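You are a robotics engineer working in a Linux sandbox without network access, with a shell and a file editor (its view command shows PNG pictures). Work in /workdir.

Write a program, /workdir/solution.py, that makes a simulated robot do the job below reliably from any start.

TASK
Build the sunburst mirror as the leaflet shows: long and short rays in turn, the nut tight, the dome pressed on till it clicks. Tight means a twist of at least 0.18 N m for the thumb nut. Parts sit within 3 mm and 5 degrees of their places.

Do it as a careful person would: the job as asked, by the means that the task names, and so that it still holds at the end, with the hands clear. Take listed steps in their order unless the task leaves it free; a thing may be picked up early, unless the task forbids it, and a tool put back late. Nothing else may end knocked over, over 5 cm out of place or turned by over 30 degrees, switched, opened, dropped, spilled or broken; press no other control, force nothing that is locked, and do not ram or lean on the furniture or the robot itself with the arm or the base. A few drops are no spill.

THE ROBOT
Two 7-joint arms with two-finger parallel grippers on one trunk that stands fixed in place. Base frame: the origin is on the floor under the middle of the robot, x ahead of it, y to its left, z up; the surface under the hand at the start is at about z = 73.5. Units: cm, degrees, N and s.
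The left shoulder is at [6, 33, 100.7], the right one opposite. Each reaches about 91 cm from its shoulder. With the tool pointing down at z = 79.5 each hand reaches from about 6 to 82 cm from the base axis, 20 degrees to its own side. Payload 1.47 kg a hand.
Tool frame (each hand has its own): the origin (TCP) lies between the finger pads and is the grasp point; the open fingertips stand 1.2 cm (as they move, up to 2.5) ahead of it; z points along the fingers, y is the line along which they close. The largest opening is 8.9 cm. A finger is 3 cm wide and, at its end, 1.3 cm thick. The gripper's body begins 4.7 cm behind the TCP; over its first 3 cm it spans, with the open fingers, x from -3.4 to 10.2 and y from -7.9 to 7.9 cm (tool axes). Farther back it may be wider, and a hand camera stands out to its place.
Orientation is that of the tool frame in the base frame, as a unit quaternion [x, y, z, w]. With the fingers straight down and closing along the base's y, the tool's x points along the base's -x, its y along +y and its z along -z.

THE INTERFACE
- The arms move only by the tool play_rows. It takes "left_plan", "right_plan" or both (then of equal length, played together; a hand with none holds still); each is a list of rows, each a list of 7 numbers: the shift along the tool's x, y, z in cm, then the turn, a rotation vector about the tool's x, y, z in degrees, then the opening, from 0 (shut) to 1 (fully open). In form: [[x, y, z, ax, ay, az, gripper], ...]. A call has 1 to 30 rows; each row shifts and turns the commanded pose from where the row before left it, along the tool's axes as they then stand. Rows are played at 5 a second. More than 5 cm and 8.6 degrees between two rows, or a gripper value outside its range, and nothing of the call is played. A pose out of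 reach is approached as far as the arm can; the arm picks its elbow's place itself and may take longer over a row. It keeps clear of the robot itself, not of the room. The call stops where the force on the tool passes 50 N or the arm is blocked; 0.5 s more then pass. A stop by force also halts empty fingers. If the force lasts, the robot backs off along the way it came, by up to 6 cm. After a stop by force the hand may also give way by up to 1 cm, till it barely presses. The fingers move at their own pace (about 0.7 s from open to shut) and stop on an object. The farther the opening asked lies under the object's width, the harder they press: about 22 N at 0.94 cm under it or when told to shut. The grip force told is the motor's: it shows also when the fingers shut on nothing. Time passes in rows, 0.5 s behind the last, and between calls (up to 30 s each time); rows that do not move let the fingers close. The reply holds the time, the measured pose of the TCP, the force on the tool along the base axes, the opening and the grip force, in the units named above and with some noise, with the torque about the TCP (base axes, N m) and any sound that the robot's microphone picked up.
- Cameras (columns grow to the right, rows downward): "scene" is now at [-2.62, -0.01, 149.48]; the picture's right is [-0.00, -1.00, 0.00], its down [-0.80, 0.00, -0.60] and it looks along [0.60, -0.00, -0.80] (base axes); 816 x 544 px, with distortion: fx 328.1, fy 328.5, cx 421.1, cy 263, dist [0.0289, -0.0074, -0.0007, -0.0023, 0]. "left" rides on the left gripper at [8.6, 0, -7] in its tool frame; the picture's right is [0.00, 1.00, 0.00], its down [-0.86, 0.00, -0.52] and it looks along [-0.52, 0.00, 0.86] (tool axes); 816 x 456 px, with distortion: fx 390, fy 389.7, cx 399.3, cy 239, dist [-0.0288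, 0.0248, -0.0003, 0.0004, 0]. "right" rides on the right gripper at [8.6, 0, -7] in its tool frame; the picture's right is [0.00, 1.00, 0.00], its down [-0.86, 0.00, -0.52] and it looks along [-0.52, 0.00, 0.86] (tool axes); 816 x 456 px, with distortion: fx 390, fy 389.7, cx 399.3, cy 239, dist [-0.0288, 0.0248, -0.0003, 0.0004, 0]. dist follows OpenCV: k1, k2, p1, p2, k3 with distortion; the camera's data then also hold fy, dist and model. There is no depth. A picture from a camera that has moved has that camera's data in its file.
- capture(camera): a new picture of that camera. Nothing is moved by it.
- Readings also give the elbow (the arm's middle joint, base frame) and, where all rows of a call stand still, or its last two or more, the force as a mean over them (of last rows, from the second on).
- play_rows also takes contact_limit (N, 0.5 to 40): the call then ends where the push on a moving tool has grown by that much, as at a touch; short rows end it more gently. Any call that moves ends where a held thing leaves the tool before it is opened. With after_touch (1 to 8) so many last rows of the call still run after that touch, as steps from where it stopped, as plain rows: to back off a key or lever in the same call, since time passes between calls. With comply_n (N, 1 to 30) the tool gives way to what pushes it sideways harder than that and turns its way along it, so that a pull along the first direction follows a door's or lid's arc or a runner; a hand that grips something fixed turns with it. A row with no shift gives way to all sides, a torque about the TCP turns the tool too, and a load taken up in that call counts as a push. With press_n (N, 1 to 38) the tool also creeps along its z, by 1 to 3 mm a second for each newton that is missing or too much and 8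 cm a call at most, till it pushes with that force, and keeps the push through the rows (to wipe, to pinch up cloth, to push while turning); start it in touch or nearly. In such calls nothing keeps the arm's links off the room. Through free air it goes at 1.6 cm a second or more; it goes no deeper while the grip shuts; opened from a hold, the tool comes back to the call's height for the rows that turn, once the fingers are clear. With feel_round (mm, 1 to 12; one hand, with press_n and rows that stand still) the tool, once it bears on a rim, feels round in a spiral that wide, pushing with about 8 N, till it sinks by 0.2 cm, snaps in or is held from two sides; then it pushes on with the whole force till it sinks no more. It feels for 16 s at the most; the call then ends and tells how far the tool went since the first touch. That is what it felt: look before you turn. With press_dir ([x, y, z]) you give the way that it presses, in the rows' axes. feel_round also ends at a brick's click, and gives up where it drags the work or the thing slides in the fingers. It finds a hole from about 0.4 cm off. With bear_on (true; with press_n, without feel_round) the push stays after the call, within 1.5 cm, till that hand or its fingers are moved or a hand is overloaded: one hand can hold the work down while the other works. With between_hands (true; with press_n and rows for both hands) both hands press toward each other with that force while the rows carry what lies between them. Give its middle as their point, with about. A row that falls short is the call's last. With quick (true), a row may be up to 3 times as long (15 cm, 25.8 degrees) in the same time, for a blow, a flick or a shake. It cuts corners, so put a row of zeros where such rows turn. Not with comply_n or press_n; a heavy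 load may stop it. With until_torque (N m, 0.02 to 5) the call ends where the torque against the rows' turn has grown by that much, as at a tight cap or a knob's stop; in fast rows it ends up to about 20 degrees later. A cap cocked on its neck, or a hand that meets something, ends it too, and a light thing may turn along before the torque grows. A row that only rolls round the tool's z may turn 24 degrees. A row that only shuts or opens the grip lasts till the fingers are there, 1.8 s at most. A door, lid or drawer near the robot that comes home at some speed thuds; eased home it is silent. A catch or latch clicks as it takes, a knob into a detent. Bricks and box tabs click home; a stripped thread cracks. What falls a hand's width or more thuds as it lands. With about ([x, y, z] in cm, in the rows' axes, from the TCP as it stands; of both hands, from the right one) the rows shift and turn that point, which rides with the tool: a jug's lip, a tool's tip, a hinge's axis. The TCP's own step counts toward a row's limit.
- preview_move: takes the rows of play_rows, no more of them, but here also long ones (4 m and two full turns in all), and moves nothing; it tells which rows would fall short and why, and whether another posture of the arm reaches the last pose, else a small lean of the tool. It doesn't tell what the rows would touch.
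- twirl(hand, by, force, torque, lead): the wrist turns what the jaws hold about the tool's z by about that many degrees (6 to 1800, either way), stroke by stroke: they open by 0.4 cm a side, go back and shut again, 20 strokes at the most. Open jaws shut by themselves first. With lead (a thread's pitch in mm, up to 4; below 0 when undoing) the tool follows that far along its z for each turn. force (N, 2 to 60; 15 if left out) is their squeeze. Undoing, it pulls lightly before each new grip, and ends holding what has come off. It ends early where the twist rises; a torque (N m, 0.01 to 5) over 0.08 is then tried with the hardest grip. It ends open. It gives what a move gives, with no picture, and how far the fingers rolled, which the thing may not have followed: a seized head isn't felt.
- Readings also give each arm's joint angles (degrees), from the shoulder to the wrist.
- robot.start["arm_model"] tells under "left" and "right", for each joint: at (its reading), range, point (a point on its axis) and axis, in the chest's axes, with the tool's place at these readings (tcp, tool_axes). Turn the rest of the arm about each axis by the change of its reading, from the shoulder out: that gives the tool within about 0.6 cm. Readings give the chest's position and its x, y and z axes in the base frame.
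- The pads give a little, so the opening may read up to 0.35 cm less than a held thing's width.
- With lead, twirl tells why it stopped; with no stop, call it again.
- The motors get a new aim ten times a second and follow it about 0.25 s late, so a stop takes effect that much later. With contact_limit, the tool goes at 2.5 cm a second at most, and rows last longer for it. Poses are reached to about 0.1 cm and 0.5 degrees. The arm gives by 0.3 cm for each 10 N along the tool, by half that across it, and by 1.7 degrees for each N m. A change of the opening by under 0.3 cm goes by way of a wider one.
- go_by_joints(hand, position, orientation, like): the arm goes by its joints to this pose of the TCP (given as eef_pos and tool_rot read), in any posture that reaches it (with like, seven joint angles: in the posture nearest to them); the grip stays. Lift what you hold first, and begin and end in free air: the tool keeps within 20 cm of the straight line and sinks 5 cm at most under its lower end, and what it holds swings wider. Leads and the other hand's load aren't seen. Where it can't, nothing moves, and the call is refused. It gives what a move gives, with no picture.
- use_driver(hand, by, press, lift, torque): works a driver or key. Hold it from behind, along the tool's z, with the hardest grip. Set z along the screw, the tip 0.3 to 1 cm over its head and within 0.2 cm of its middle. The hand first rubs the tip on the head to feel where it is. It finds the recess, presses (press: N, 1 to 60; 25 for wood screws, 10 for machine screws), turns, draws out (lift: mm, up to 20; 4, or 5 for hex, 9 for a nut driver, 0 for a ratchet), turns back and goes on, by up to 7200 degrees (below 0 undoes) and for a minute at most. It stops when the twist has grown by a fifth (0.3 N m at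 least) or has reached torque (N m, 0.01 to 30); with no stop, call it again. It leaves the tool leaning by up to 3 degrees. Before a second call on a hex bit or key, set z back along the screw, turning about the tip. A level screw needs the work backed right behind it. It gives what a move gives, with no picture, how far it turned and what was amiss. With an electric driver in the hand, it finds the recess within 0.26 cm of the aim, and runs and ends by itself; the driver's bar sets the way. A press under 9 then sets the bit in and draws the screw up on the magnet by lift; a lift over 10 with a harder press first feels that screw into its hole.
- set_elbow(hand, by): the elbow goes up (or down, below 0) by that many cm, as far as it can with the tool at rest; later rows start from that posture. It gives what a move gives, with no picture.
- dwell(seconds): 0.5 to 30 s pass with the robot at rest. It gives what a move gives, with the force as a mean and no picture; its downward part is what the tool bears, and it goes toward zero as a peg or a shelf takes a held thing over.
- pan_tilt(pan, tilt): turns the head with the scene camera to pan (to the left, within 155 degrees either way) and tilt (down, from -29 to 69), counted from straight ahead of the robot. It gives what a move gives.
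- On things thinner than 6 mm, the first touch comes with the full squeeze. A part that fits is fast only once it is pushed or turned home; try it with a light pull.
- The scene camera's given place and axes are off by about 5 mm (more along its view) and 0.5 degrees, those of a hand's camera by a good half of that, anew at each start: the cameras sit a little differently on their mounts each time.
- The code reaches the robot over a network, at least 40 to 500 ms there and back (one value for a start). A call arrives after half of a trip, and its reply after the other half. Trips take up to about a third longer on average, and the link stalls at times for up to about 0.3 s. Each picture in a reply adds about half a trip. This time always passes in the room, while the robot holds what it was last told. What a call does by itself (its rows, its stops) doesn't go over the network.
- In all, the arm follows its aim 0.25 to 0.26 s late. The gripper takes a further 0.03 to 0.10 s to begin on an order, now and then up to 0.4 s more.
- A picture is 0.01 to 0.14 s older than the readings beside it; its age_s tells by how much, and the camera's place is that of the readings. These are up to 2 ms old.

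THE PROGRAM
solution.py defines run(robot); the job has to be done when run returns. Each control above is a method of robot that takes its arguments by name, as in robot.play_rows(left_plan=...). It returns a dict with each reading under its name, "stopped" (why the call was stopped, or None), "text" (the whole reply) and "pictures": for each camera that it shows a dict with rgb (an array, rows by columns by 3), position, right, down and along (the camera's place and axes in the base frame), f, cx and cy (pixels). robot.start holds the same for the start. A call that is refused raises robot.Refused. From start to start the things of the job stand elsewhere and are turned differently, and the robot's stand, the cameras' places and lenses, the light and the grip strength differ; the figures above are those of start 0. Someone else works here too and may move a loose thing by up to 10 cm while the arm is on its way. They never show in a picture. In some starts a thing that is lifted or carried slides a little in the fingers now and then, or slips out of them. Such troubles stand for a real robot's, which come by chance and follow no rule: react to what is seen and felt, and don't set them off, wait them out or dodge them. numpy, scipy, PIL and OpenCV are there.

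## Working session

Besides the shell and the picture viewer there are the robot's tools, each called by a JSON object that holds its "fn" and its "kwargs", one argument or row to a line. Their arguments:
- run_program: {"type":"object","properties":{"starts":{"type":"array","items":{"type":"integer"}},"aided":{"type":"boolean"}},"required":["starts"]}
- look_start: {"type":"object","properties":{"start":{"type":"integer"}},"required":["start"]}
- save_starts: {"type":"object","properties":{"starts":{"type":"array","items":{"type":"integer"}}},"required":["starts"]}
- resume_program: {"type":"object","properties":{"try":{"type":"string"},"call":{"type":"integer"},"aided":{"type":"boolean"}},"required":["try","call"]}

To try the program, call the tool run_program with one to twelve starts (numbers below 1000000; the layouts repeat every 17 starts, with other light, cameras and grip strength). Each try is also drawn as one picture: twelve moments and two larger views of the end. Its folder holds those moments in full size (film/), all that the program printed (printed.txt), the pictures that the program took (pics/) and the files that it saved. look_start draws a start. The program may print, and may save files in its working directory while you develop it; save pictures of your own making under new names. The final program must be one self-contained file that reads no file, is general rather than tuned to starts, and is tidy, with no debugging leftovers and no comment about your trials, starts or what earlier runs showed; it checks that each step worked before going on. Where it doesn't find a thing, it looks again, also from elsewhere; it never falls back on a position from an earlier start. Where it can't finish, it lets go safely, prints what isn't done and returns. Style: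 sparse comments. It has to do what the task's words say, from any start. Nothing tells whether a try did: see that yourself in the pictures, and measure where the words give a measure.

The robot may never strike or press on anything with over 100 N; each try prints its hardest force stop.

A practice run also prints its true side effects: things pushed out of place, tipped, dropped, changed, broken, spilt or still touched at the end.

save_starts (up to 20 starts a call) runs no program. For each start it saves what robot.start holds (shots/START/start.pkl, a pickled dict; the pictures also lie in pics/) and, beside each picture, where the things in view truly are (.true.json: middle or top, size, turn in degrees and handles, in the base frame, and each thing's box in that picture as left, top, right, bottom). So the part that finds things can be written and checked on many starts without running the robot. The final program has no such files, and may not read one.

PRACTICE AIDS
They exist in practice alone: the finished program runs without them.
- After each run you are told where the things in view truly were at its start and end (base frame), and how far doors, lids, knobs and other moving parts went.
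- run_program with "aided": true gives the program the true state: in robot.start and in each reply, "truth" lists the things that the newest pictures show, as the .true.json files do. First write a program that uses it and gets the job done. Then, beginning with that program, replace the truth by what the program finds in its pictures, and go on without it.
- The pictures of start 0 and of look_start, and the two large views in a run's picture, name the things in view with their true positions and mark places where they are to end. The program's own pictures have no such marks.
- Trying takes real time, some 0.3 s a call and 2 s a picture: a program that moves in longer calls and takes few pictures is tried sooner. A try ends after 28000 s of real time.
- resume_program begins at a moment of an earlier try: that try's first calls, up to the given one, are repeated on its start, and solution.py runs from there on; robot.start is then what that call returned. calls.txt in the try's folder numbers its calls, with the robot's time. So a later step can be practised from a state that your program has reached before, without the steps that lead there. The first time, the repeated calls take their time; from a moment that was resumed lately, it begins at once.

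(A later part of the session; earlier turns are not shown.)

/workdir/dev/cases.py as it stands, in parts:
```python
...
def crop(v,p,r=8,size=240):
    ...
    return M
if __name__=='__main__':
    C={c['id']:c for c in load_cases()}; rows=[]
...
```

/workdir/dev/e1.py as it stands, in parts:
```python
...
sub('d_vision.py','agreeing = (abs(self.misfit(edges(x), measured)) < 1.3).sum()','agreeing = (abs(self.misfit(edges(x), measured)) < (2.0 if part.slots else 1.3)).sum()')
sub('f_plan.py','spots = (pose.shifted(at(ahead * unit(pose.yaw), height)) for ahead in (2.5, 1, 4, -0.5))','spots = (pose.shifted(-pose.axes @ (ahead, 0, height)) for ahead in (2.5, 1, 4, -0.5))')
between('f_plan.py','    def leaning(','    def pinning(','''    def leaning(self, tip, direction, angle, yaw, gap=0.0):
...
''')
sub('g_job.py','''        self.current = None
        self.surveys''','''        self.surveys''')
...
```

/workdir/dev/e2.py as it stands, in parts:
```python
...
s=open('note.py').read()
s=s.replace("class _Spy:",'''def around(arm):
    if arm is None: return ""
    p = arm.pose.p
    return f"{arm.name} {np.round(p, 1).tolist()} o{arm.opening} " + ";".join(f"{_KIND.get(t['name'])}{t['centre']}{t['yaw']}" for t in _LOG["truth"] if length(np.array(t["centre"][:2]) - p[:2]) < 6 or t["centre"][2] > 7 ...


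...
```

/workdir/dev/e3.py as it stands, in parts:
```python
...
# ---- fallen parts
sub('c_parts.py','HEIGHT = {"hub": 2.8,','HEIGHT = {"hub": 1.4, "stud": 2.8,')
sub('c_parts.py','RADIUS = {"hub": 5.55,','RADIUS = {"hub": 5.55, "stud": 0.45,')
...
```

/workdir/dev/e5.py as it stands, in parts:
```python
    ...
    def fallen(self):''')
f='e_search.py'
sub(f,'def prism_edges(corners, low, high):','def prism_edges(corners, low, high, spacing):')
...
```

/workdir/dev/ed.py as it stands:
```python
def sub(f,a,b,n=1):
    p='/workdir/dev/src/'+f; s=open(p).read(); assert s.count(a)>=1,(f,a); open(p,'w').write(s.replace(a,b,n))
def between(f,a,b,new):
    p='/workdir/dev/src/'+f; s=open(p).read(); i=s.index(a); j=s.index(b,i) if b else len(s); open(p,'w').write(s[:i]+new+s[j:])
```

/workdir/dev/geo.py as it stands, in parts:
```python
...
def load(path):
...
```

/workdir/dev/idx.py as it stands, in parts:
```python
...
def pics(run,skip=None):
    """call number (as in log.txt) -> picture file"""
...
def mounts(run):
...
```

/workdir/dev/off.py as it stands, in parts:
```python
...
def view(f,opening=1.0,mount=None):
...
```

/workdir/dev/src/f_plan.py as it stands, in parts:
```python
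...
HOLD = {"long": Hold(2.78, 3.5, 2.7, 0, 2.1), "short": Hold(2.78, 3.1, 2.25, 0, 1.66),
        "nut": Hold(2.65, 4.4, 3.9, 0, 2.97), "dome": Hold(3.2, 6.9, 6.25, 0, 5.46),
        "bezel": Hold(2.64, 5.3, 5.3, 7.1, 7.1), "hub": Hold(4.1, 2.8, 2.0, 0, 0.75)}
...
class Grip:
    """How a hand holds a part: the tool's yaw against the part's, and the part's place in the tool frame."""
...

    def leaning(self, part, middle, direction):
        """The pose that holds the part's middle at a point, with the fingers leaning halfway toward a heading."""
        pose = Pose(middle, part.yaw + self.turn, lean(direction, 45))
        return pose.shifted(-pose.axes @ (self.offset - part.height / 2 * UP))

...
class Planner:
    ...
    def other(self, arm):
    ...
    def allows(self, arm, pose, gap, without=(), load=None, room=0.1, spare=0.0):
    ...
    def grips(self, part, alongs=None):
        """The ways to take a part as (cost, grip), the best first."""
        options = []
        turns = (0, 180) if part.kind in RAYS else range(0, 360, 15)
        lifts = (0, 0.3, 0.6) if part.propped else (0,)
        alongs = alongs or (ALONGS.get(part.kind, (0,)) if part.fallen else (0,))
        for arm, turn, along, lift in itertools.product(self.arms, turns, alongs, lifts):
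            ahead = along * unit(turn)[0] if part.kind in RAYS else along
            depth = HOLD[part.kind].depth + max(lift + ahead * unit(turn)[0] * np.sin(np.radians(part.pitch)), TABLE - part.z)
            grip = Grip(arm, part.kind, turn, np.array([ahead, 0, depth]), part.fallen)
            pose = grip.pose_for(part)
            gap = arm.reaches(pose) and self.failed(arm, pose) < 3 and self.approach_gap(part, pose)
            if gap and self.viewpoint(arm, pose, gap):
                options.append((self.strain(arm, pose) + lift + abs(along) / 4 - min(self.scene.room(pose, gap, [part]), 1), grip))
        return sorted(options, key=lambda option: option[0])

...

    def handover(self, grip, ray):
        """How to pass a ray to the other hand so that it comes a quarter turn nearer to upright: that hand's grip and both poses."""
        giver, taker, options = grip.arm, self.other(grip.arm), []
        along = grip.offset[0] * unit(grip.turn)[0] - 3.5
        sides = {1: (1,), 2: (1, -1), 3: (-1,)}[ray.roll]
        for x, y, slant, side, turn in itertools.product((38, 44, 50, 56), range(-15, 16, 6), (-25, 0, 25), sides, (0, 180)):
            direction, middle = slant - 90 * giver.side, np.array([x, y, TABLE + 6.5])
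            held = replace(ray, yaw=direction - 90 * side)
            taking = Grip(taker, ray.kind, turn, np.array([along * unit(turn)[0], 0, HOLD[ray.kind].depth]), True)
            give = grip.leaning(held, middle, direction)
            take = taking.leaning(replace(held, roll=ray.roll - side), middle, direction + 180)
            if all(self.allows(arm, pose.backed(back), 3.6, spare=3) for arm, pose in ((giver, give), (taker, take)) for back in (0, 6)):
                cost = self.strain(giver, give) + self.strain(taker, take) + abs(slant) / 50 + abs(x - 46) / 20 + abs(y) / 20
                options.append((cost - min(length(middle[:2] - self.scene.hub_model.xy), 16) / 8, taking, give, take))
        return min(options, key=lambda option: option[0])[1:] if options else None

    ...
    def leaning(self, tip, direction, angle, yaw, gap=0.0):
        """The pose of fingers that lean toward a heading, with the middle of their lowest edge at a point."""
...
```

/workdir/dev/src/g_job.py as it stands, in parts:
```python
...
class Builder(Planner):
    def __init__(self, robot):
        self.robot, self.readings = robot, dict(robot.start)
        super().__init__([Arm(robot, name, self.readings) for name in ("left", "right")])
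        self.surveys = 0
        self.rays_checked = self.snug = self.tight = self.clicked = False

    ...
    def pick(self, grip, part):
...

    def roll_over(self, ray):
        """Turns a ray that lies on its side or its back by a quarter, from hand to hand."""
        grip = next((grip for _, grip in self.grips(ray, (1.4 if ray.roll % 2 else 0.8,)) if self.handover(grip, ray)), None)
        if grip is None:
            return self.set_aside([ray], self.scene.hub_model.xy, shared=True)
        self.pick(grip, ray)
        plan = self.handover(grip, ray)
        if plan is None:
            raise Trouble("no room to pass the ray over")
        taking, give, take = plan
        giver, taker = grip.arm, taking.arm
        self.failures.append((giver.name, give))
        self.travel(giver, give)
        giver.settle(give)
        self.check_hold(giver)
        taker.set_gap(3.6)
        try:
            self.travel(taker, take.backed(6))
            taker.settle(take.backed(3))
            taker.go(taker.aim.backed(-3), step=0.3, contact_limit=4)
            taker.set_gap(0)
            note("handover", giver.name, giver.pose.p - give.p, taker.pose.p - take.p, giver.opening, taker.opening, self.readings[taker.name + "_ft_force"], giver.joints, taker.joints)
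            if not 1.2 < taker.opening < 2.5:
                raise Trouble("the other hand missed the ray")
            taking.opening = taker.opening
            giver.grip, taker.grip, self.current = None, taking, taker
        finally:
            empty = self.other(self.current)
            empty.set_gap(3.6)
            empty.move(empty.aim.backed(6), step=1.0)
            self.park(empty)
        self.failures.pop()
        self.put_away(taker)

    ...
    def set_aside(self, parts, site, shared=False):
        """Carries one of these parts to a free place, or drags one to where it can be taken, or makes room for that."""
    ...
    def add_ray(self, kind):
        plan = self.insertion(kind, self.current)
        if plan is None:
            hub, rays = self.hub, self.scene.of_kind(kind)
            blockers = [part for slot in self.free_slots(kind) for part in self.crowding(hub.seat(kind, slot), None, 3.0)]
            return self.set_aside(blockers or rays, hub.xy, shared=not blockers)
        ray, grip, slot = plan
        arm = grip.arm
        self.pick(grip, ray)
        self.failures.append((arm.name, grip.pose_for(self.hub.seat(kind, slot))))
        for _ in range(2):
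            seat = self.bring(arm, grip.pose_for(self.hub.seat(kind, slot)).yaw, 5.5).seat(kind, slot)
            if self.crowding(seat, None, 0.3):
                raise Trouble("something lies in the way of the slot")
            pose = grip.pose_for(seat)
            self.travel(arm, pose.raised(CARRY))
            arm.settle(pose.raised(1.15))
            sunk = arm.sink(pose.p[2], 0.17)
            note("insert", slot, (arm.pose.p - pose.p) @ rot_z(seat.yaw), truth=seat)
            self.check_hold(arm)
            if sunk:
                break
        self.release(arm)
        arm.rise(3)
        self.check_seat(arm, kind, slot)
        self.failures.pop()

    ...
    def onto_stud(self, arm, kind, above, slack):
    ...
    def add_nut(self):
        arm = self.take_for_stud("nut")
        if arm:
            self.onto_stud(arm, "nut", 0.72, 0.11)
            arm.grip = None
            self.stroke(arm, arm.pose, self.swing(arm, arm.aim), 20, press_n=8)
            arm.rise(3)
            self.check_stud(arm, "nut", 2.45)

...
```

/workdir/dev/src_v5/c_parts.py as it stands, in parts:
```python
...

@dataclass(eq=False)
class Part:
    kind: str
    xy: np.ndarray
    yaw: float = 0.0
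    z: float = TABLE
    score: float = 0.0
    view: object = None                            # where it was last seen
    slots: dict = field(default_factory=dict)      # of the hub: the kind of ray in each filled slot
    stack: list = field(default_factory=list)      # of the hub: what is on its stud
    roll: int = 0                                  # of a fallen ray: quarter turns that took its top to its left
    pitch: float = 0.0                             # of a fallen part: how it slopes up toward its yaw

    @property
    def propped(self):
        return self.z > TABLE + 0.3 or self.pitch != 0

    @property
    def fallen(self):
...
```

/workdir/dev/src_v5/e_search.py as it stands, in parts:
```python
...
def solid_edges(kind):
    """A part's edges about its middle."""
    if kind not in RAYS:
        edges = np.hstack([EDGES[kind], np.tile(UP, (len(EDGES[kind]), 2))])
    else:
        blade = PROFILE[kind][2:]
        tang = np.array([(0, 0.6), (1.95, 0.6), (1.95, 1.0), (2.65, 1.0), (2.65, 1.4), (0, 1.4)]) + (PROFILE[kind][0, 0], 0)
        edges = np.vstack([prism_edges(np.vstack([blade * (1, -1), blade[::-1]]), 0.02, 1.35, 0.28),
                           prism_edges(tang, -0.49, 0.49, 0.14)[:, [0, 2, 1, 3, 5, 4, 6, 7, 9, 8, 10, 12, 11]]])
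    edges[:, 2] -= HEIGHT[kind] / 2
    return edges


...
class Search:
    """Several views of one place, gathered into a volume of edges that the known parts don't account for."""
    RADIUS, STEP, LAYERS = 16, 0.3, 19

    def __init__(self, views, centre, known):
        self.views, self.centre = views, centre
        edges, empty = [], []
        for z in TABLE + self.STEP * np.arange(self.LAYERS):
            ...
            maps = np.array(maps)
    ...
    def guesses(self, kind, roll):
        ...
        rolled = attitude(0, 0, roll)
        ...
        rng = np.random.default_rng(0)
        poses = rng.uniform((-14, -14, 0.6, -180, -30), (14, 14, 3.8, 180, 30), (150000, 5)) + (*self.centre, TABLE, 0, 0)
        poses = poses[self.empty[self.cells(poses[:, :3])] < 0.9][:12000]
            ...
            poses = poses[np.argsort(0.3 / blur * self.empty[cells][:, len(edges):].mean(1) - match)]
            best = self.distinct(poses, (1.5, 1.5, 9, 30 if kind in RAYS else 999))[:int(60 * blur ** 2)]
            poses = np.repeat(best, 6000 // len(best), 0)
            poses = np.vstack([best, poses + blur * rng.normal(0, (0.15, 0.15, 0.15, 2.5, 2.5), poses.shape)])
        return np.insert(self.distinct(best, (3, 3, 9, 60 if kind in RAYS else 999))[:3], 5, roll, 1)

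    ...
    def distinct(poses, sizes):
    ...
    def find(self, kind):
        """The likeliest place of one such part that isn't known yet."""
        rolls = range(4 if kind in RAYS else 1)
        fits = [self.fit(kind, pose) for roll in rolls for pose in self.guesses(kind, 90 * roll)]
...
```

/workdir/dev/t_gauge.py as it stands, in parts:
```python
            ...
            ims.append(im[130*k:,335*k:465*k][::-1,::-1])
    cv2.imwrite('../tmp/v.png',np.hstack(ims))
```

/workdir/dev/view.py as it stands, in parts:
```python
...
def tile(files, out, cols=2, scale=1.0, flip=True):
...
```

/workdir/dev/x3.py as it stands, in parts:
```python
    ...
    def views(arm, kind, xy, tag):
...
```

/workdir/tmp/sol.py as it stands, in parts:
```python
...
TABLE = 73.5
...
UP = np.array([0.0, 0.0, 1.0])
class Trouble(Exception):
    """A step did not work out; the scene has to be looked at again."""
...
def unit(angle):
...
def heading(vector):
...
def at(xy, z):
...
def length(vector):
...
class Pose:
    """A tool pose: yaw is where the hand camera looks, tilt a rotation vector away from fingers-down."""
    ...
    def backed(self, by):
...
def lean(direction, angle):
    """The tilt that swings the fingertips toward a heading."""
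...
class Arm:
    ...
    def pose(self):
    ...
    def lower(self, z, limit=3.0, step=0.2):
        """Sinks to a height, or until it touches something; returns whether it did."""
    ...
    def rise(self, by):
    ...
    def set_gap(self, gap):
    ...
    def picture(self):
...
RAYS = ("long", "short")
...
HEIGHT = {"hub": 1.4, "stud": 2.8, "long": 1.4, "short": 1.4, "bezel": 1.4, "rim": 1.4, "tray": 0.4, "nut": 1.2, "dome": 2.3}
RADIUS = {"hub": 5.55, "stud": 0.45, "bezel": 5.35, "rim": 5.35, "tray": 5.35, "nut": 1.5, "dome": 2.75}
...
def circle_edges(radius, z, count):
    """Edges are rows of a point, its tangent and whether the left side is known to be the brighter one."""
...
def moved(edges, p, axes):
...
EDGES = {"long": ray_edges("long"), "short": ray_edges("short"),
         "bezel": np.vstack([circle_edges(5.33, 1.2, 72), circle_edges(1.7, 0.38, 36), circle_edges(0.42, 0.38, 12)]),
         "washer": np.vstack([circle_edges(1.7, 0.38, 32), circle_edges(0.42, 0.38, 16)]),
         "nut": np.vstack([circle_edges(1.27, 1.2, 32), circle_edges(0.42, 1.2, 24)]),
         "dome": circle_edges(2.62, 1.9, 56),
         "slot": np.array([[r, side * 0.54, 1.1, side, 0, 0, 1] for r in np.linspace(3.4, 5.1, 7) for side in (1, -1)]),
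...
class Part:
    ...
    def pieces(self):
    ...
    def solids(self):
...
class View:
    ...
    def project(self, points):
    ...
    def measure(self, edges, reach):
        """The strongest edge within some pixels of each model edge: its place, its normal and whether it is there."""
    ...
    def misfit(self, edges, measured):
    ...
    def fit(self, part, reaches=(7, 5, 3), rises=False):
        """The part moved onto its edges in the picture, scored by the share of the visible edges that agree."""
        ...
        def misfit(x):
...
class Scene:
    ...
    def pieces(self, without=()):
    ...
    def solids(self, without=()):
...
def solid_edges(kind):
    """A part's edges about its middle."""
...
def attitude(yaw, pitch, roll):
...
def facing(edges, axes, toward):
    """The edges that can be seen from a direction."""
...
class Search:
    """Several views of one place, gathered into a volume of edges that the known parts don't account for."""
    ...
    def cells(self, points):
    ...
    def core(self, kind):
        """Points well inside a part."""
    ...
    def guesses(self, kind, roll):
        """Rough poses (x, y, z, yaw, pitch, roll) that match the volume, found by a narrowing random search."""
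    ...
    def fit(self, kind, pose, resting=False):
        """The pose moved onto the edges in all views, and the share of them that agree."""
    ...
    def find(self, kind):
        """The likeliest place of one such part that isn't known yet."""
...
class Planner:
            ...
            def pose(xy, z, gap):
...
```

View /workdir/tmp/v.png

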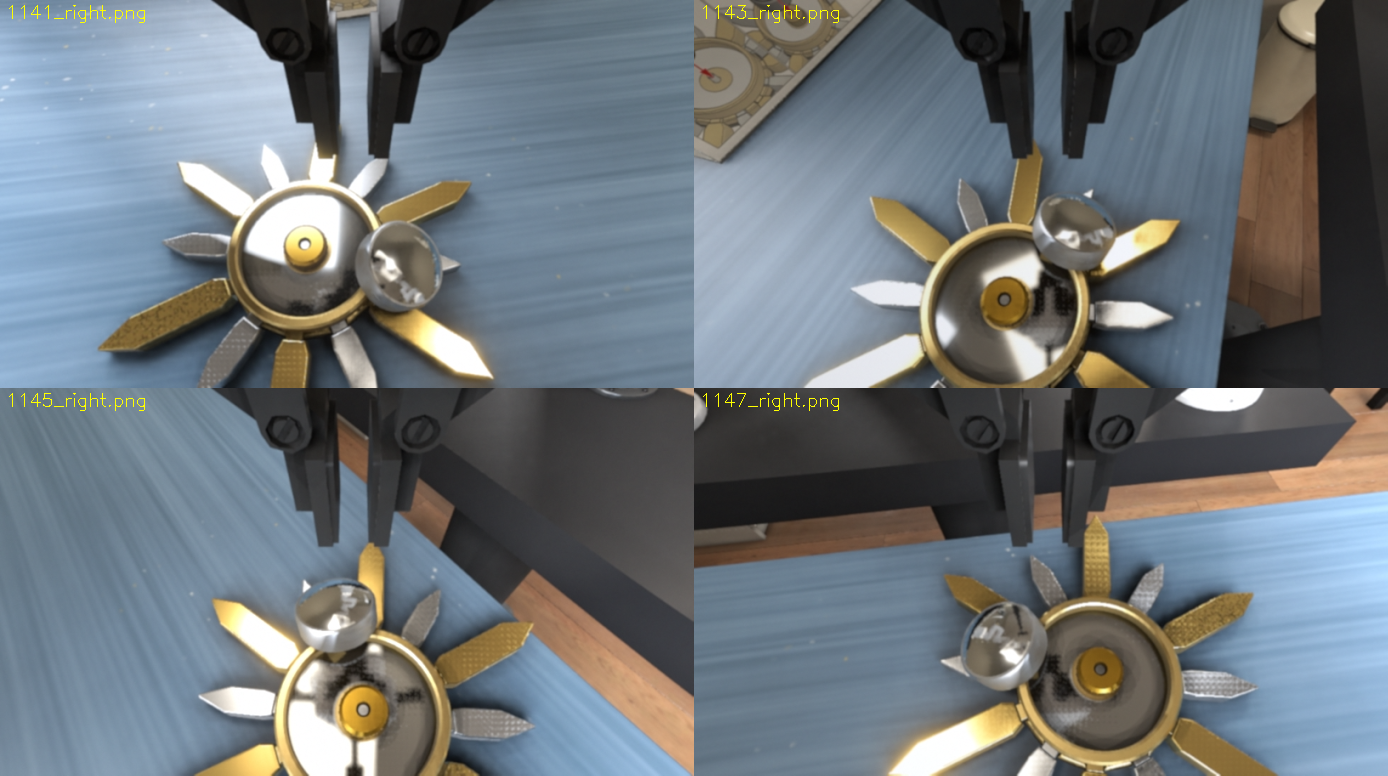

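```bash
cd /workdir/dev; cat > t_dome.py <<'E'
from cases import *
import re, sol
sol.note=lambda *a,**k:None
def gather(kinds):
    out=[]
    for f in sorted(glob.glob('../runs/02[6-9]_start*/log.txt')):
        run=f.split('/')[2]; L=open(f).read().split('\n'); hub=None; slots={}; seen=set(); stack=[]
        for l in L:
            m=re.match(r' *\d+ sight <hub (\S+) (\S+) (\S+)',l)
            if m: hub=[float(v) for v in m.groups()]
            m=re.match(r' *\d+ stacked <(\w+)',l)
            if m and m[1] not in stack: stack=stack+[m[1]]
            m=re.match(r' *(\d+) search <(\w+) (\S+) (\S+) \S+ z\S+ s(\S+)>.*true \[(\S+), (\S+)\] z (\S+) yaw \S+ t(\d+)',l)
            if m and m[2] in kinds and hub:
                xy=np.array([float(m[3]),float(m[4])]); d=np.array([float(m[6]),float(m[7])]); key=(m[2],round(float(m[8]),1),int(m[9]),length(d)<3)
                if key in seen: continue
                seen.add(key); p=idx.pics(run); ks=[k for k in sorted(p) if int(m[1])-10<=k<=int(m[1])]
                out.append(dict(run=run,call=int(m[1]),kind=m[2],xy=xy,true=np.append(xy+d,float(m[8])),tilt=int(m[9]),files=[p[k] for k in ks],hub=hub,stack=stack,old=float(m[5]),real=length(d)<3))
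    return out
def search_of(c):
    M=idx.mounts(c['run']); V=[view(f,1.0,np.array(M['left' if 'left' in f else 'right'])) for f in c['files']]
    hub=Part('hub',np.array(c['hub'][:2]),c['hub'][2],stack=c['stack'])
    best=max(({s:('long','short')[(s+o)%2] for s in range(12)} for o in (0,1)),key=lambda sl:V[len(V)//2].fit(replace(hub,slots=sl)).score)
    hub.slots=best; centre=np.mean([v.pose.p[:2]-1.5*unit(v.pose.yaw) for v in V],0)
    return Search(V,centre,[q for p in hub.pieces() for q in p.solids()])
if __name__=='__main__':
    rows=[]
    for c in gather(sys.argv[1].split(',')):
        S=search_of(c); t0=time.time(); p=S.find(c['kind'])
        print(c['run'],c['call'],c['kind'],'real' if c['real'] else 'none',f"t{c['tilt']} old{c['old']} | s{p.score:.2f} d{length(p.xy-c['true'][:2]):.2f} dz{p.z+p.height/2-c['true'][2]:.2f} pitch{p.pitch:.0f} roll{p.roll} {time.time()-t0:.0f}s",flush=True)
        if c['real']:
            A=attitude(p.yaw,p.pitch,90*p.roll); x=at(p.xy,p.z+p.height/2); row=[]
            for v in S.views[:5]:
                Mx=crop(v,c['true'],r=4.2 if c['kind']=='dome' else 2.6,size=260); im=cv2.warpAffine(v.picture["rgb"][:,:,::-1].copy(),Mx,(260,260),flags=cv2.INTER_CUBIC)
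                for u in v.project(moved(facing(solid_edges(p.kind),A,v.position-x),x,A)[:,:3])@Mx[:,:2].T+Mx[:,2]:
                    if abs(u).max()<1000: cv2.circle(im,(int(u[0]),int(u[1])),1,(0,0,255),-1)
                row.append(im)
            row+=[np.zeros((260,260,3),np.uint8)]*(5-len(row)); cv2.putText(row[0],f"t{c['tilt']}",(3,15),0,.55,(0,0,255),2); rows.append((c['tilt'],np.hstack(row)))
    rows.sort(key=lambda r:-r[0]); cv2.imwrite('../tmp/v.png',np.vstack([r[1] for r in rows[:4]]))
E
python3 t_dome.py dome
```

```text
Traceback (most recent call last):
  File "/workdir/dev/t_dome.py", line 29, in <module>
    S=search_of(c); t0=time.time(); p=S.find(c['kind'])
  File "/workdir/dev/t_dome.py", line 23, in search_of
    best=max(({s:('long','short')[(s+o)%2] for s in range(12)} for o in (0,1)),key=lambda sl:V[len(V)//2].fit(replace(hub,slots=sl)).score)
  File "/workdir/dev/t_dome.py", line 23, in <lambda>
    best=max(({s:('long','short')[(s+o)%2] for s in range(12)} for o in (0,1)),key=lambda sl:V[len(V)//2].fit(replace(hub,slots=sl)).score)
                                                                                             ~^^^^^^^^^^^
IndexError: list index out of range
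```

View /workdir/tmp/v.png

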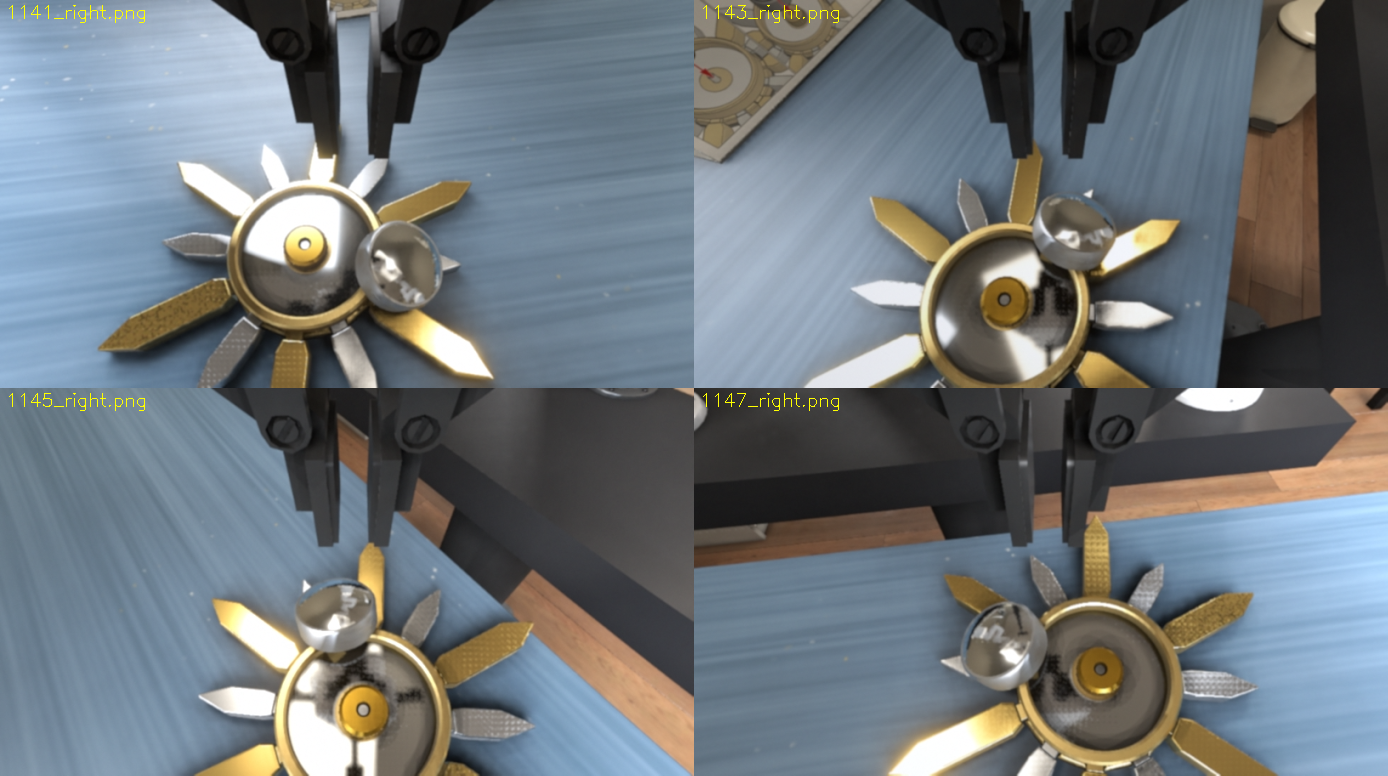

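```bash
cd /workdir/dev; python3 - <<'E'
from t_dome import *
for c in gather(['dome','nut']): print(c['run'],c['call'],c['kind'],c['tilt'],c['real'],len(c['files']))
E
for d in ../runs/026_start* ../runs/029_start*; do echo $d $(ls $d/pics 2>/dev/null | wc -l) $(grep -c capture $d/calls.txt); done; df -h /workdir | tail -1
```

```text
026_start17 851 nut 0 True 0
026_start17 879 nut 0 True 0
026_start17 1079 dome 4 True 0
026_start17 1111 dome 0 True 0
026_start28 709 nut 0 True 0
026_start28 739 nut 0 True 0
026_start32 656 nut 35 True 0
026_start32 678 nut 29 True 0
026_start32 700 nut 0 True 0
026_start32 830 dome 21 True 0
026_start32 884 dome 21 False 0
029_start29 981 nut 180 True 5
029_start29 1009 nut 180 True 5
029_start31 1083 dome 22 True 5
029_start31 1137 dome 22 False 5
029_start55 951 nut 37 True 5
029_start55 979 nut 0 True 5
029_start55 1131 dome 1 True 5
029_start55 1160 dome 0 True 5
029_start57 711 dome 0 True 5
029_start57 735 dome 0 True 5
../runs/026_start17 0 211
../runs/026_start19 0 154
../runs/026_start24 0 127
../runs/026_start25 0 131
../runs/026_start28 0 166
../runs/026_start29 0 153
../runs/026_start31 0 165
../runs/026_start32 0 465
../runs/029_start25 352 173
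../runs/029_start29 500 247
../runs/029_start31 806 400
../runs/029_start52 252 123
../runs/029_start55 414 204
../runs/029_start57 280 137
/dev/vda        252G  4.0G   78G   5% /
```

```bash
cd /workdir/dev; sed -i "s#02\[6-9\]_start#0[2-9][0-9]_start#; s#if m and m\[2\] in kinds and hub:#if m and m[2] in kinds and hub and run>'029':#" t_dome.py; python3 t_dome.py dome
```

```text
029_start31 1083 dome real t22 old0.2 | s0.20 d5.93 dz2.26 pitch6 roll0 1s
029_start31 1137 dome none t22 old0.11 | s-0.07 d61.85 dz-2.35 pitch0 roll0 1s
029_start55 1131 dome real t1 old0.56 | s0.57 d0.05 dz-0.02 pitch0 roll0 1s
029_start55 1160 dome real t0 old0.98 | s0.98 d0.07 dz0.05 pitch0 roll0 1s
029_start57 711 dome real t0 old0.45 | s0.45 d0.10 dz0.04 pitch1 roll0 1s
029_start57 735 dome real t0 old0.98 | s0.86 d0.07 dz0.05 pitch0 roll0 1s
```

View /workdir/tmp/v.png

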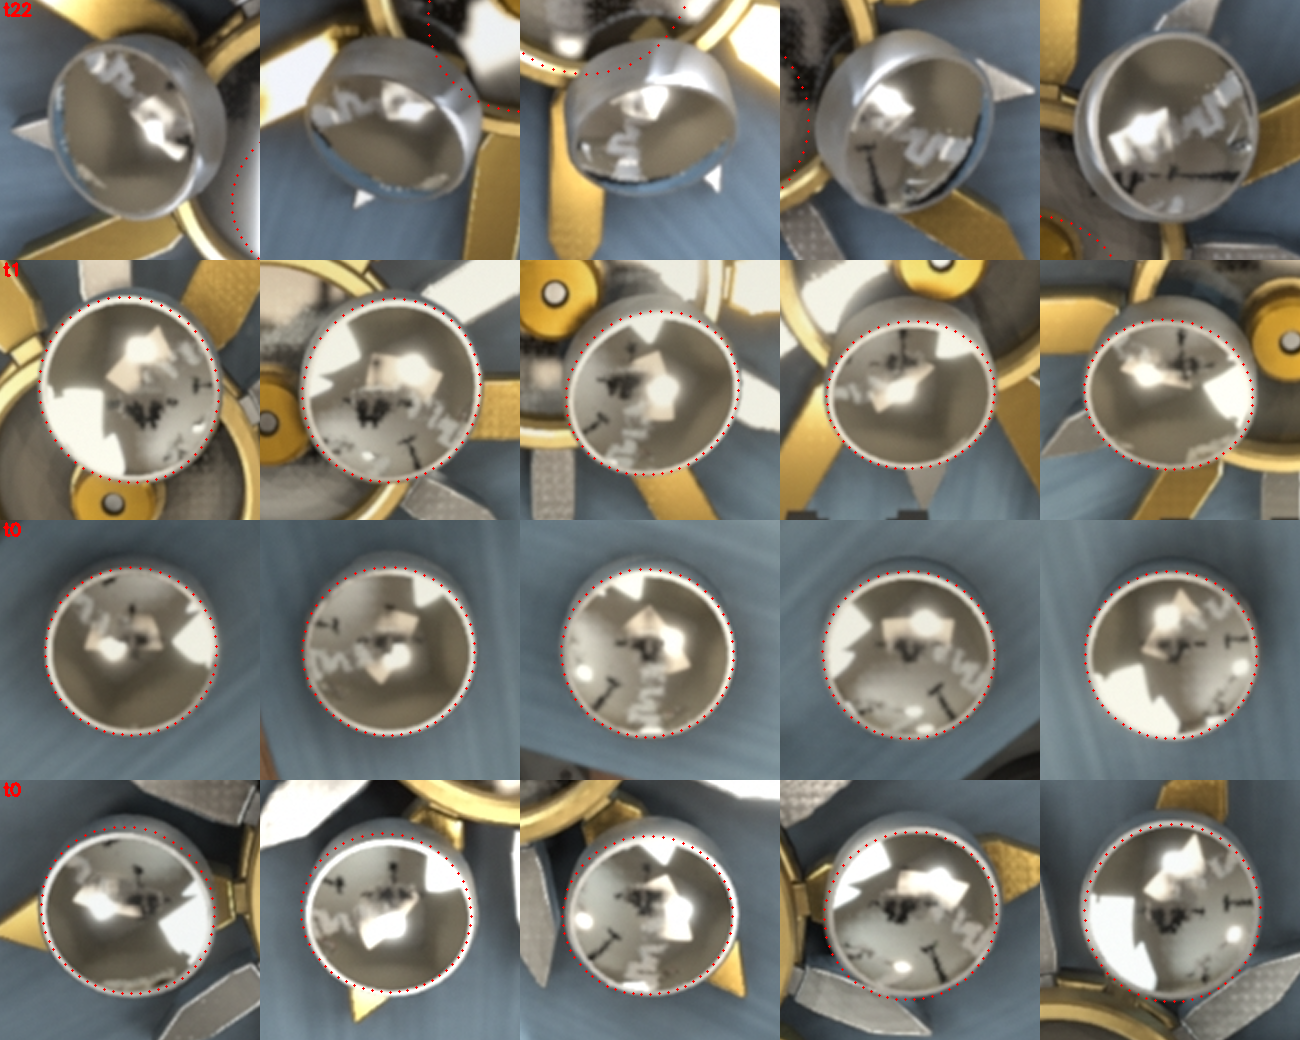

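```bash
cd /workdir/dev; cat > t_d2.py <<'E'
from t_dome import *
C=gather(['dome']); c=C[0]; S=search_of(c)
for yaw in (30,60,90):
    x,s=S.fit('dome',np.array([*c['true'],yaw,22,0.])); print(x,s)
print(S.guesses('dome',0))
x=np.array([*c['true'],67,22,0.]); A=attitude(*x[3:]); core=S.core('dome')@A.T+x[:3]
print('empty',S.empty[S.cells(core)],S.empty[S.cells(core-0.4*UP)], S.empty[S.cells(x[:3])])
for r in (2.3,2.4,2.5,2.62,2.75):
  print(r,[round(float(np.mean([np.mean(abs(v.misfit(E,v.measure(E,2)))<1)*v.measure(E,2)[2].mean() for v in S.views for E in [moved(circle_edges(r,z-1.15,56),x[:3],A)]])),2) for z in (0,0.2,1.6,1.7,1.8,1.9,2.0,2.1)])
E
python3 t_d2.py
```

```text
[ 37.51   5.02  76.92  34.7   20.78 -12.87] 0.6214285714285714
[37.52  5.02 76.93 60.79 23.97 -2.75] 0.5369459377867835
[37.51  5.02 76.92 85.2  23.26  6.96] 0.6161188615752118
[[ 37.37   5.23  76.08 -98.41  -0.92   0.  ]
 [ 39.53  10.6   78.55 -39.18  -5.48   0.  ]
 [ 38.97  10.51  77.67 160.24  26.6    0.  ]]
empty [0.29 0.   0.   0.   0.   0.   0.   0.   0.   0.  ] [0.06 0.   0.   0.   0.   0.   0.   0.   0.   0.  ] 0.0
2.3 [0.12, 0.13, 0.22, 0.14, 0.15, 0.17, 0.22, 0.2]
2.4 [0.11, 0.14, 0.37, 0.35, 0.33, 0.33, 0.25, 0.22]
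2.5 [0.1, 0.12, 0.26, 0.26, 0.32, 0.35, 0.36, 0.31]
2.62 [0.09, 0.07, 0.18, 0.36, 0.53, 0.42, 0.27, 0.18]
2.75 [0.5, 0.25, 0.52, 0.38, 0.16, 0.15, 0.19, 0.23]
```

```bash
cd /workdir/dev; python3 - <<'E'
from ed import *
sub('e_search.py','''        edges = np.hstack([EDGES[kind], np.tile(UP, (len(EDGES[kind]), 2))])
''','''        foot = circle_edges(RADIUS[kind], 0, 40)
        edges = np.vstack([np.hstack([EDGES[kind], np.tile(UP, (len(EDGES[kind]), 2))]),
                           np.hstack([foot, np.tile(-UP, (40, 1)), foot[:, :3] / RADIUS[kind]])[:40 * (kind == "dome")]])
''')
sub('e_search.py','RADIUS, STEP, LAYERS = 16, 0.3, 19','RADIUS, STEP, LAYERS = 16, 0.3, 22')
sub('e_search.py','(14, 14, 3.8, 180, 30)','(14, 14, 3.1 + HEIGHT[kind] / 2, 180, 30)')
sub('e_search.py','(1.5, 1.5, 9, 30 if kind in RAYS else 999))','(1.5, 1.5, 9, 30) if kind in RAYS else (1.5, 1.5, 0.6, 90))')
sub('e_search.py','''        return np.insert(self.distinct(best, (3, 3, 9, 60 if kind in RAYS else 999))[:3], 5, roll, 1)''',
'''        best = self.distinct(best, (3, 3, 9, 60))[:3] if kind in RAYS else self.distinct(best, (3, 3, 0.6, 180))[:10]
        return np.insert(best, 5, roll, 1)''')
E
python3 t_d2.py | head -14; python3 t_dome.py dome,nut,bezel
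```

```text
[ 37.51   5.02  76.92  22.19  17.74 -16.83] 0.6000411758820215
[37.51  5.02 76.92 60.07 23.97 -2.88] 0.6054612300825636
[37.52  5.02 76.92 91.45 22.36  9.58] 0.6794393248956752
[[  37.44    5.28   76.21   83.97    5.66    0.  ]
 [  37.51    5.29   76.24  -87.33   -2.93    0.  ]
 [  39.38   10.75   79.09  108.22   18.54    0.  ]
 [  37.52    5.3    76.18   92.81    3.94    0.  ]
 [  37.54    5.36   76.04  -92.18   -2.82    0.  ]
 [  39.44   10.83   79.28  106.94   23.94    0.  ]
 [  39.57   10.56   79.36 -164.07    9.67    0.  ]
 [  39.57   10.53   80.01 -163.6     8.27    0.  ]
 [  39.58   10.53   79.12 -162.39    4.16    0.  ]]
empty [0.29 0.   0.   0.   0.   0.   0.   0.   0.   0.  ] [0.06 0.   0.   0.   0.   0.   0.   0.   0.   0.  ] 0.0
2.3 [0.12, 0.13, 0.22, 0.14, 0.15, 0.17, 0.22, 0.2]
029_start25 865 bezel real t0 old0.76 | s0.76 d0.05 dz0.10 pitch2 roll0 2s
029_start25 894 bezel real t0 old0.87 | s0.87 d0.04 dz0.00 pitch0 roll0 2s
029_start29 903 bezel real t0 old0.79 | s0.79 d0.11 dz0.05 pitch1 roll0 2s
029_start29 933 bezel real t0 old0.78 | s0.80 d0.05 dz0.00 pitch0 roll0 2s
029_start29 981 nut real t180 old0.53 | s0.55 d0.28 dz0.05 pitch15 roll0 1s
029_start29 1009 nut real t180 old0.43 | s0.43 d0.10 dz0.00 pitch0 roll0 1s
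029_start31 1083 dome real t22 old0.2 | s0.30 d0.47 dz-1.05 pitch5 roll0 2s
029_start31 1137 dome none t22 old0.11 | s0.03 d61.78 dz-2.35 pitch0 roll0 2s
029_start55 951 nut real t37 old0.88 | s0.88 d0.06 dz0.14 pitch40 roll0 2s
029_start55 979 nut real t0 old0.74 | s0.75 d0.06 dz0.00 pitch0 roll0 2s
029_start55 1131 dome real t1 old0.56 | s0.60 d0.04 dz-0.02 pitch0 roll0 2s
029_start55 1160 dome real t0 old0.98 | s0.89 d0.07 dz0.05 pitch0 roll0 2s
029_start57 711 dome real t0 old0.45 | s0.50 d0.02 dz0.24 pitch3 roll0 2s
029_start57 735 dome real t0 old0.98 | s0.87 d0.06 dz0.05 pitch0 roll0 2s
```

View /workdir/tmp/v.png

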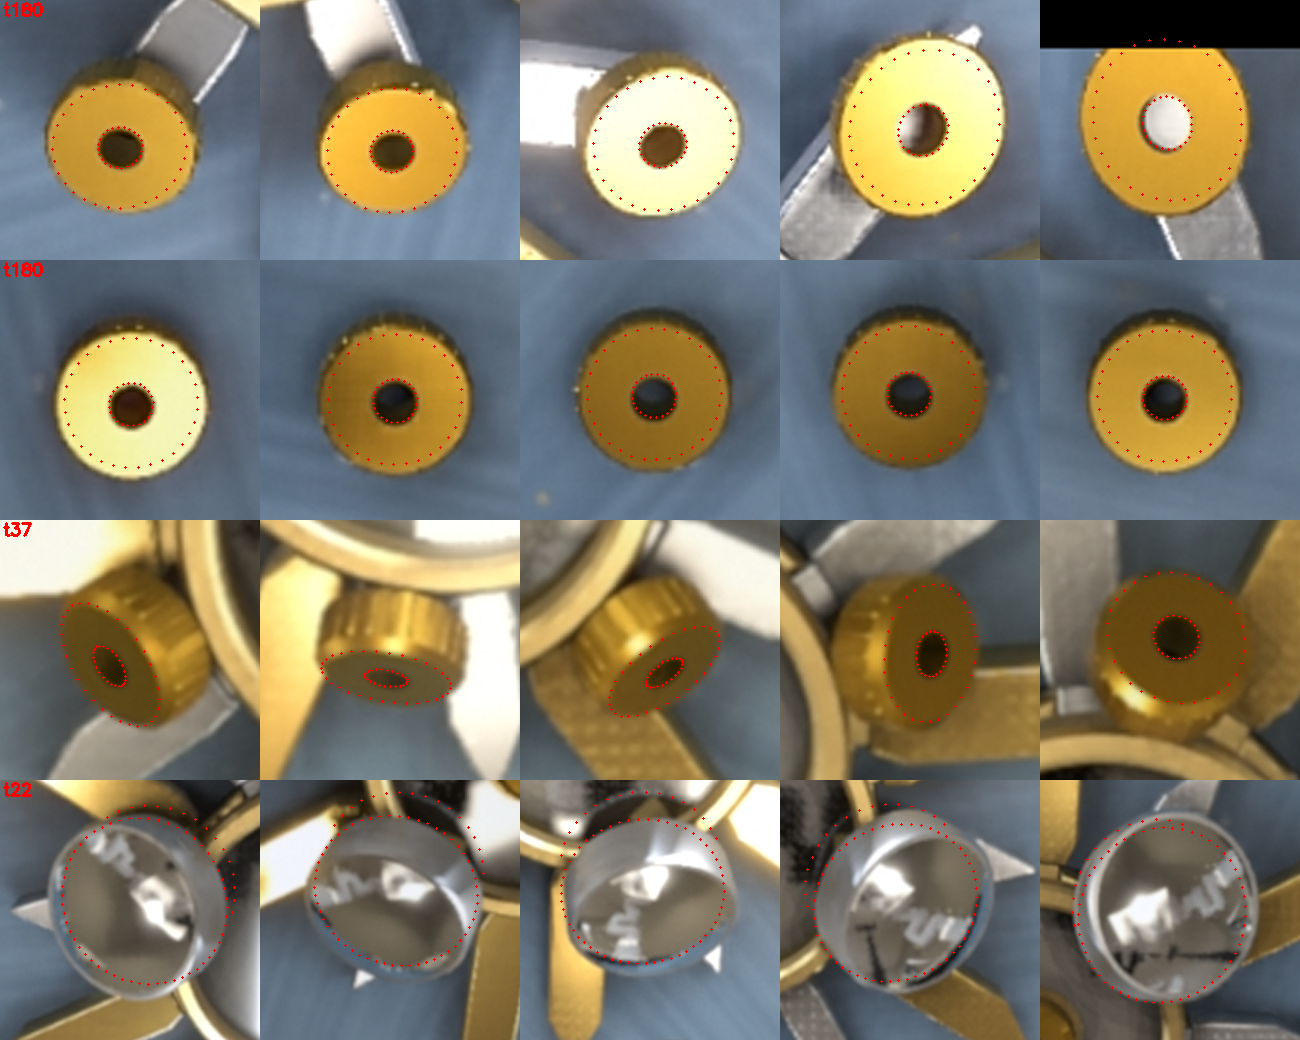

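```bash
cd /workdir/dev; python3 - <<'E'
from ed import *
sub('e_search.py','''        foot = circle_edges(RADIUS[kind], 0, 40)
        edges = np.vstack([np.hstack([EDGES[kind], np.tile(UP, (len(EDGES[kind]), 2))]),
                           np.hstack([foot, np.tile(-UP, (40, 1)), foot[:, :3] / RADIUS[kind]])[:40 * (kind == "dome")]])
''','''        top, under = EDGES[kind], UNDERSIDE.get(kind, EDGES[kind][:0])
        outward = np.where(np.linalg.norm(under[:, :2], axis=1, keepdims=True) > 1, under[:, :3] / RADIUS[kind], -UP)
        edges = np.block([[top, np.tile(UP, (len(top), 2))], [under, np.tile(-UP, (len(under), 1)), outward]])
''')
sub('c_parts.py','''

@dataclass(eq=False)''','''UNDERSIDE = {"nut": np.vstack([circle_edges(1.46, 0, 32), circle_edges(0.42, 0, 24)]), "dome": circle_edges(2.75, 0, 48)}


@dataclass(eq=False)''')
sub('c_parts.py','# of a fallen ray: quarter','# of a fallen part: quarter')
sub('e_search.py','(1.5, 1.5, 9, 30) if kind in RAYS else (1.5, 1.5, 0.6, 90))','(1.5, 1.5, 9, 30 if kind in RAYS else 999))')
sub('e_search.py','''        best = self.distinct(best, (3, 3, 9, 60))[:3] if kind in RAYS else self.distinct(best, (3, 3, 0.6, 180))[:10]
''','''        best = self.distinct(best, (3, 3, 9, 60 if kind in RAYS else 999))[:3]
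        if kind == "dome":
            # The outline of a leaning dome passes for the top of a level one that lies lower.
            best = np.vstack([best, [(x, y, z + 0.75, yaw, 20) for x, y, z in best[:2, :3] for yaw in range(0, 360, 45)]])
''')
between('e_search.py','        rolls = range(4 if kind in RAYS else 1)',None,'''        rolls = range(4) if kind in RAYS else (0, 2) if kind in UNDERSIDE else (0,)
        fits = [self.fit(kind, pose) for roll in rolls for pose in self.guesses(kind, 90 * roll)]
        pose, score = max(fits, key=lambda fit: fit[1])
        if kind in RAYS:
            part = Part(kind, pose[:2], pose[3], score=score, roll=round(pose[5] / 90) % 4, pitch=pose[4])
        else:
            normal = attitude(*pose[3:])[:, 2]
            part = Part(kind, pose[:2], heading(-normal * normal[2]), score=score, roll=2 * int(normal[2] < 0),
                        pitch=np.degrees(np.arccos(abs(normal[2]))))
        part.z = pose[2] - part.height / 2
        rests = {roll: self.fit(kind, np.array([*pose[:2], TABLE + replace(part, roll=roll).height / 2, pose[3], 0, 90 * roll]), True)
                 for roll in rolls}
        roll = max(rolls, key=lambda roll: rests[roll][1])
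        rest, rest_score = rests[roll]
        level = part.z < TABLE + 0.3 and abs(part.pitch) < (4 if kind in RAYS else 12)
        if level or (part.z < TABLE + 0.7 and rest_score > score - 0.05):
            return Part(kind, rest[:2], rest[3], score=score, roll=roll)
        return part
''')
# handover
sub('f_plan.py','''    def leaning(self, part, middle, direction):
        """The pose that holds the part's middle at a point, with the fingers leaning halfway toward a heading."""
        pose = Pose(middle, part.yaw + self.turn, lean(direction, 45))''','''    def leaning(self, part, middle, direction, angle):
        """The pose that holds the part's middle at a point, with the fingers leaning toward a heading."""
        pose = Pose(middle, part.yaw + self.turn, lean(direction, angle))''')
sub('f_plan.py','lifts = (0, 0.3, 0.6) if part.propped else (0,)','lifts = (0, 0.3, 0.6) if part.propped else (0.5,) if part.roll and part.kind == "nut" else (0,)')
between('f_plan.py','    def handover(self, grip, ray):','            if all(self.allows(arm, pose.backed(back)','''    def handover(self, grip, part):
        """How to pass a part to the other hand so that a ray turns by a quarter and a round part by half: that hand's grip and both poses."""
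        giver, taker, options = grip.arm, self.other(grip.arm), []
        depth = HOLD[part.kind].depth + 0.3 * (part.kind == "nut")
        if part.kind in RAYS:
            angle, height, along = 45, 6.5, grip.offset[0] * unit(grip.turn)[0] - 3.5
            rolls, spin, turns = {1: (1,), 2: (1, -1), 3: (-1,)}[part.roll], 0, (0, 180)
        else:
            angle, height, along = 90, 20, 0
            rolls, spin, turns = (2,), grip.turn, (grip.turn + 90, grip.turn - 90)
        for x, y, slant, roll, turn in itertools.product((38, 44, 50, 56), range(-15, 16, 6), (-25, 0, 25), rolls, turns):
            direction, middle = slant - 90 * giver.side, np.array([x, y, TABLE + height])
            held = replace(part, yaw=direction - 90 * roll - spin)
            taking = Grip(taker, part.kind, turn, np.array([along * unit(turn)[0], 0, depth]), True)
            give = grip.leaning(held, middle, direction, angle)
            take = taking.leaning(replace(held, roll=part.roll - roll), middle, direction + 180, angle)
''')
between('g_job.py','    def roll_over(self, ray):','        taking, give, take = plan','''    def roll_over(self, part):
        """Turns a part that lies on its side or its back, from hand to hand."""
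        along = 0 if part.kind not in RAYS else 1.4 if part.roll % 2 else 0.8
        grip = next((grip for _, grip in self.grips(part, (along,)) if self.handover(grip, part)), None)
        if grip is None:
            return self.set_aside([part], self.scene.hub_model.xy, shared=True)
        self.pick(grip, part)
        plan, gap = self.handover(grip, part), max(HOLD[part.kind].wide, 3.6)
        if plan is None:
            raise Trouble(f"no room to pass the {part.kind} over")
''')
sub('g_job.py','taker.set_gap(3.6)','taker.set_gap(gap)')
sub('g_job.py','empty.set_gap(3.6)','empty.set_gap(gap)')
sub('g_job.py','''            if not 1.2 < taker.opening < 2.5:
                raise Trouble("the other hand missed the ray")''','''            if not 1.2 < taker.opening < HOLD[part.kind].held + 0.4:
                raise Trouble(f"the other hand missed the {part.kind}")''')
# nut that slides down the stud
sub('g_job.py','''            if sunk:
                return
        raise Trouble(f"the {kind} doesn't go onto the stud")''','''            if sunk:
                return arm.pose.p[2] - pose.p[2]
        raise Trouble(f"the {kind} doesn't go onto the stud")''')
sub('g_job.py','''            self.onto_stud(arm, "nut", 0.72, 0.11)
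''','''            if self.onto_stud(arm, "nut", 0.72, 0.11) < 0.42 and self.unthreaded < 2:
                self.unthreaded, arm.grip.fallen = self.unthreaded + 1, True
                arm.rise(3)
                raise Trouble("the nut slides down the stud: it may be upside down")
''')
sub('g_job.py','        self.surveys = 0\n','        self.surveys = self.unthreaded = 0\n')
E
python3 t_dome.py dome,nut; python3 - <<'E'
import pickle
s=pickle.load(open('/workdir/shots/0/start.pkl','rb')); print(s['arm_model']['left']['range'],s['arm_model']['right']['range'])
E
grep -E "stacked <bezel|grasp \w+ <dome|helper" ../runs/028_start{36,38,39,40,42,44}/log.txt | cut -c1-70
```

```text
029_start29 981 nut real t180 old0.53 | s0.89 d0.09 dz0.05 pitch1 roll2 2s
029_start29 1009 nut real t180 old0.43 | s0.95 d0.10 dz0.00 pitch0 roll2 2s
029_start31 1083 dome real t22 old0.2 | s0.71 d0.03 dz-0.06 pitch24 roll0 5s
029_start31 1137 dome none t22 old0.11 | s0.21 d63.03 dz1.02 pitch17 roll2 4s
029_start55 951 nut real t37 old0.88 | s0.82 d0.09 dz0.16 pitch43 roll2 2s
029_start55 979 nut real t0 old0.74 | s0.72 d0.04 dz0.00 pitch0 roll2 2s
029_start55 1131 dome real t1 old0.56 | s0.56 d0.05 dz-0.50 pitch3 roll2 5s
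029_start55 1160 dome real t0 old0.98 | s0.87 d0.07 dz0.05 pitch0 roll0 4s
029_start57 711 dome real t0 old0.45 | s0.63 d0.13 dz-0.39 pitch8 roll2 4s
029_start57 735 dome real t0 old0.98 | s0.84 d0.07 dz0.05 pitch0 roll0 4s
[[-175.0, 175.0], [-116.0, 118.0], [-175.0, 175.0], [-3.0, 181.0], [-175.0, 175.0], [-95.0, 178.0], [-175.0, 175.0]] [[-175.0, 175.0], [-116.0, 118.0], [-175.0, 175.0], [-3.0, 181.0], [-175.0, 175.0], [-95.0, 178.0], [-175.0, 175.0]]
../runs/028_start36/log.txt: 421 stacked <bezel 49.75 1.18 -11.1 z1.40
../runs/028_start36/log.txt: 526 grasp right <dome 42.77 -18.50 0.0 z0
../runs/028_start38/log.txt: 525 stacked <bezel 57.14 0.19 3.0 z1.40 s
../runs/028_start38/log.txt: 630 grasp right <dome 69.94 -23.72 0.0 z0
../runs/028_start39/log.txt: 466 stacked <bezel 46.18 4.71 -7.0 z1.40 
../runs/028_start39/log.txt: 593 grasp right <dome 50.85 -27.74 0.0 z0
../runs/028_start40/log.txt: 435 stacked <bezel 55.89 0.71 6.6 z1.40 s
../runs/028_start40/log.txt: 625 grasp right <dome 46.74 -27.09 0.0 z0
../runs/028_start42/log.txt: 577 stacked <bezel 43.64 2.45 -1.3 z1.40 
../runs/028_start42/log.txt: 692 grasp right <dome 47.72 -23.76 0.0 z0
../runs/028_start44/log.txt: 429 stacked <bezel 52.73 1.23 -14.7 z1.40
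../runs/028_start44/log.txt: 542 grasp right <dome 48.64 -35.46 0.0 z0
```

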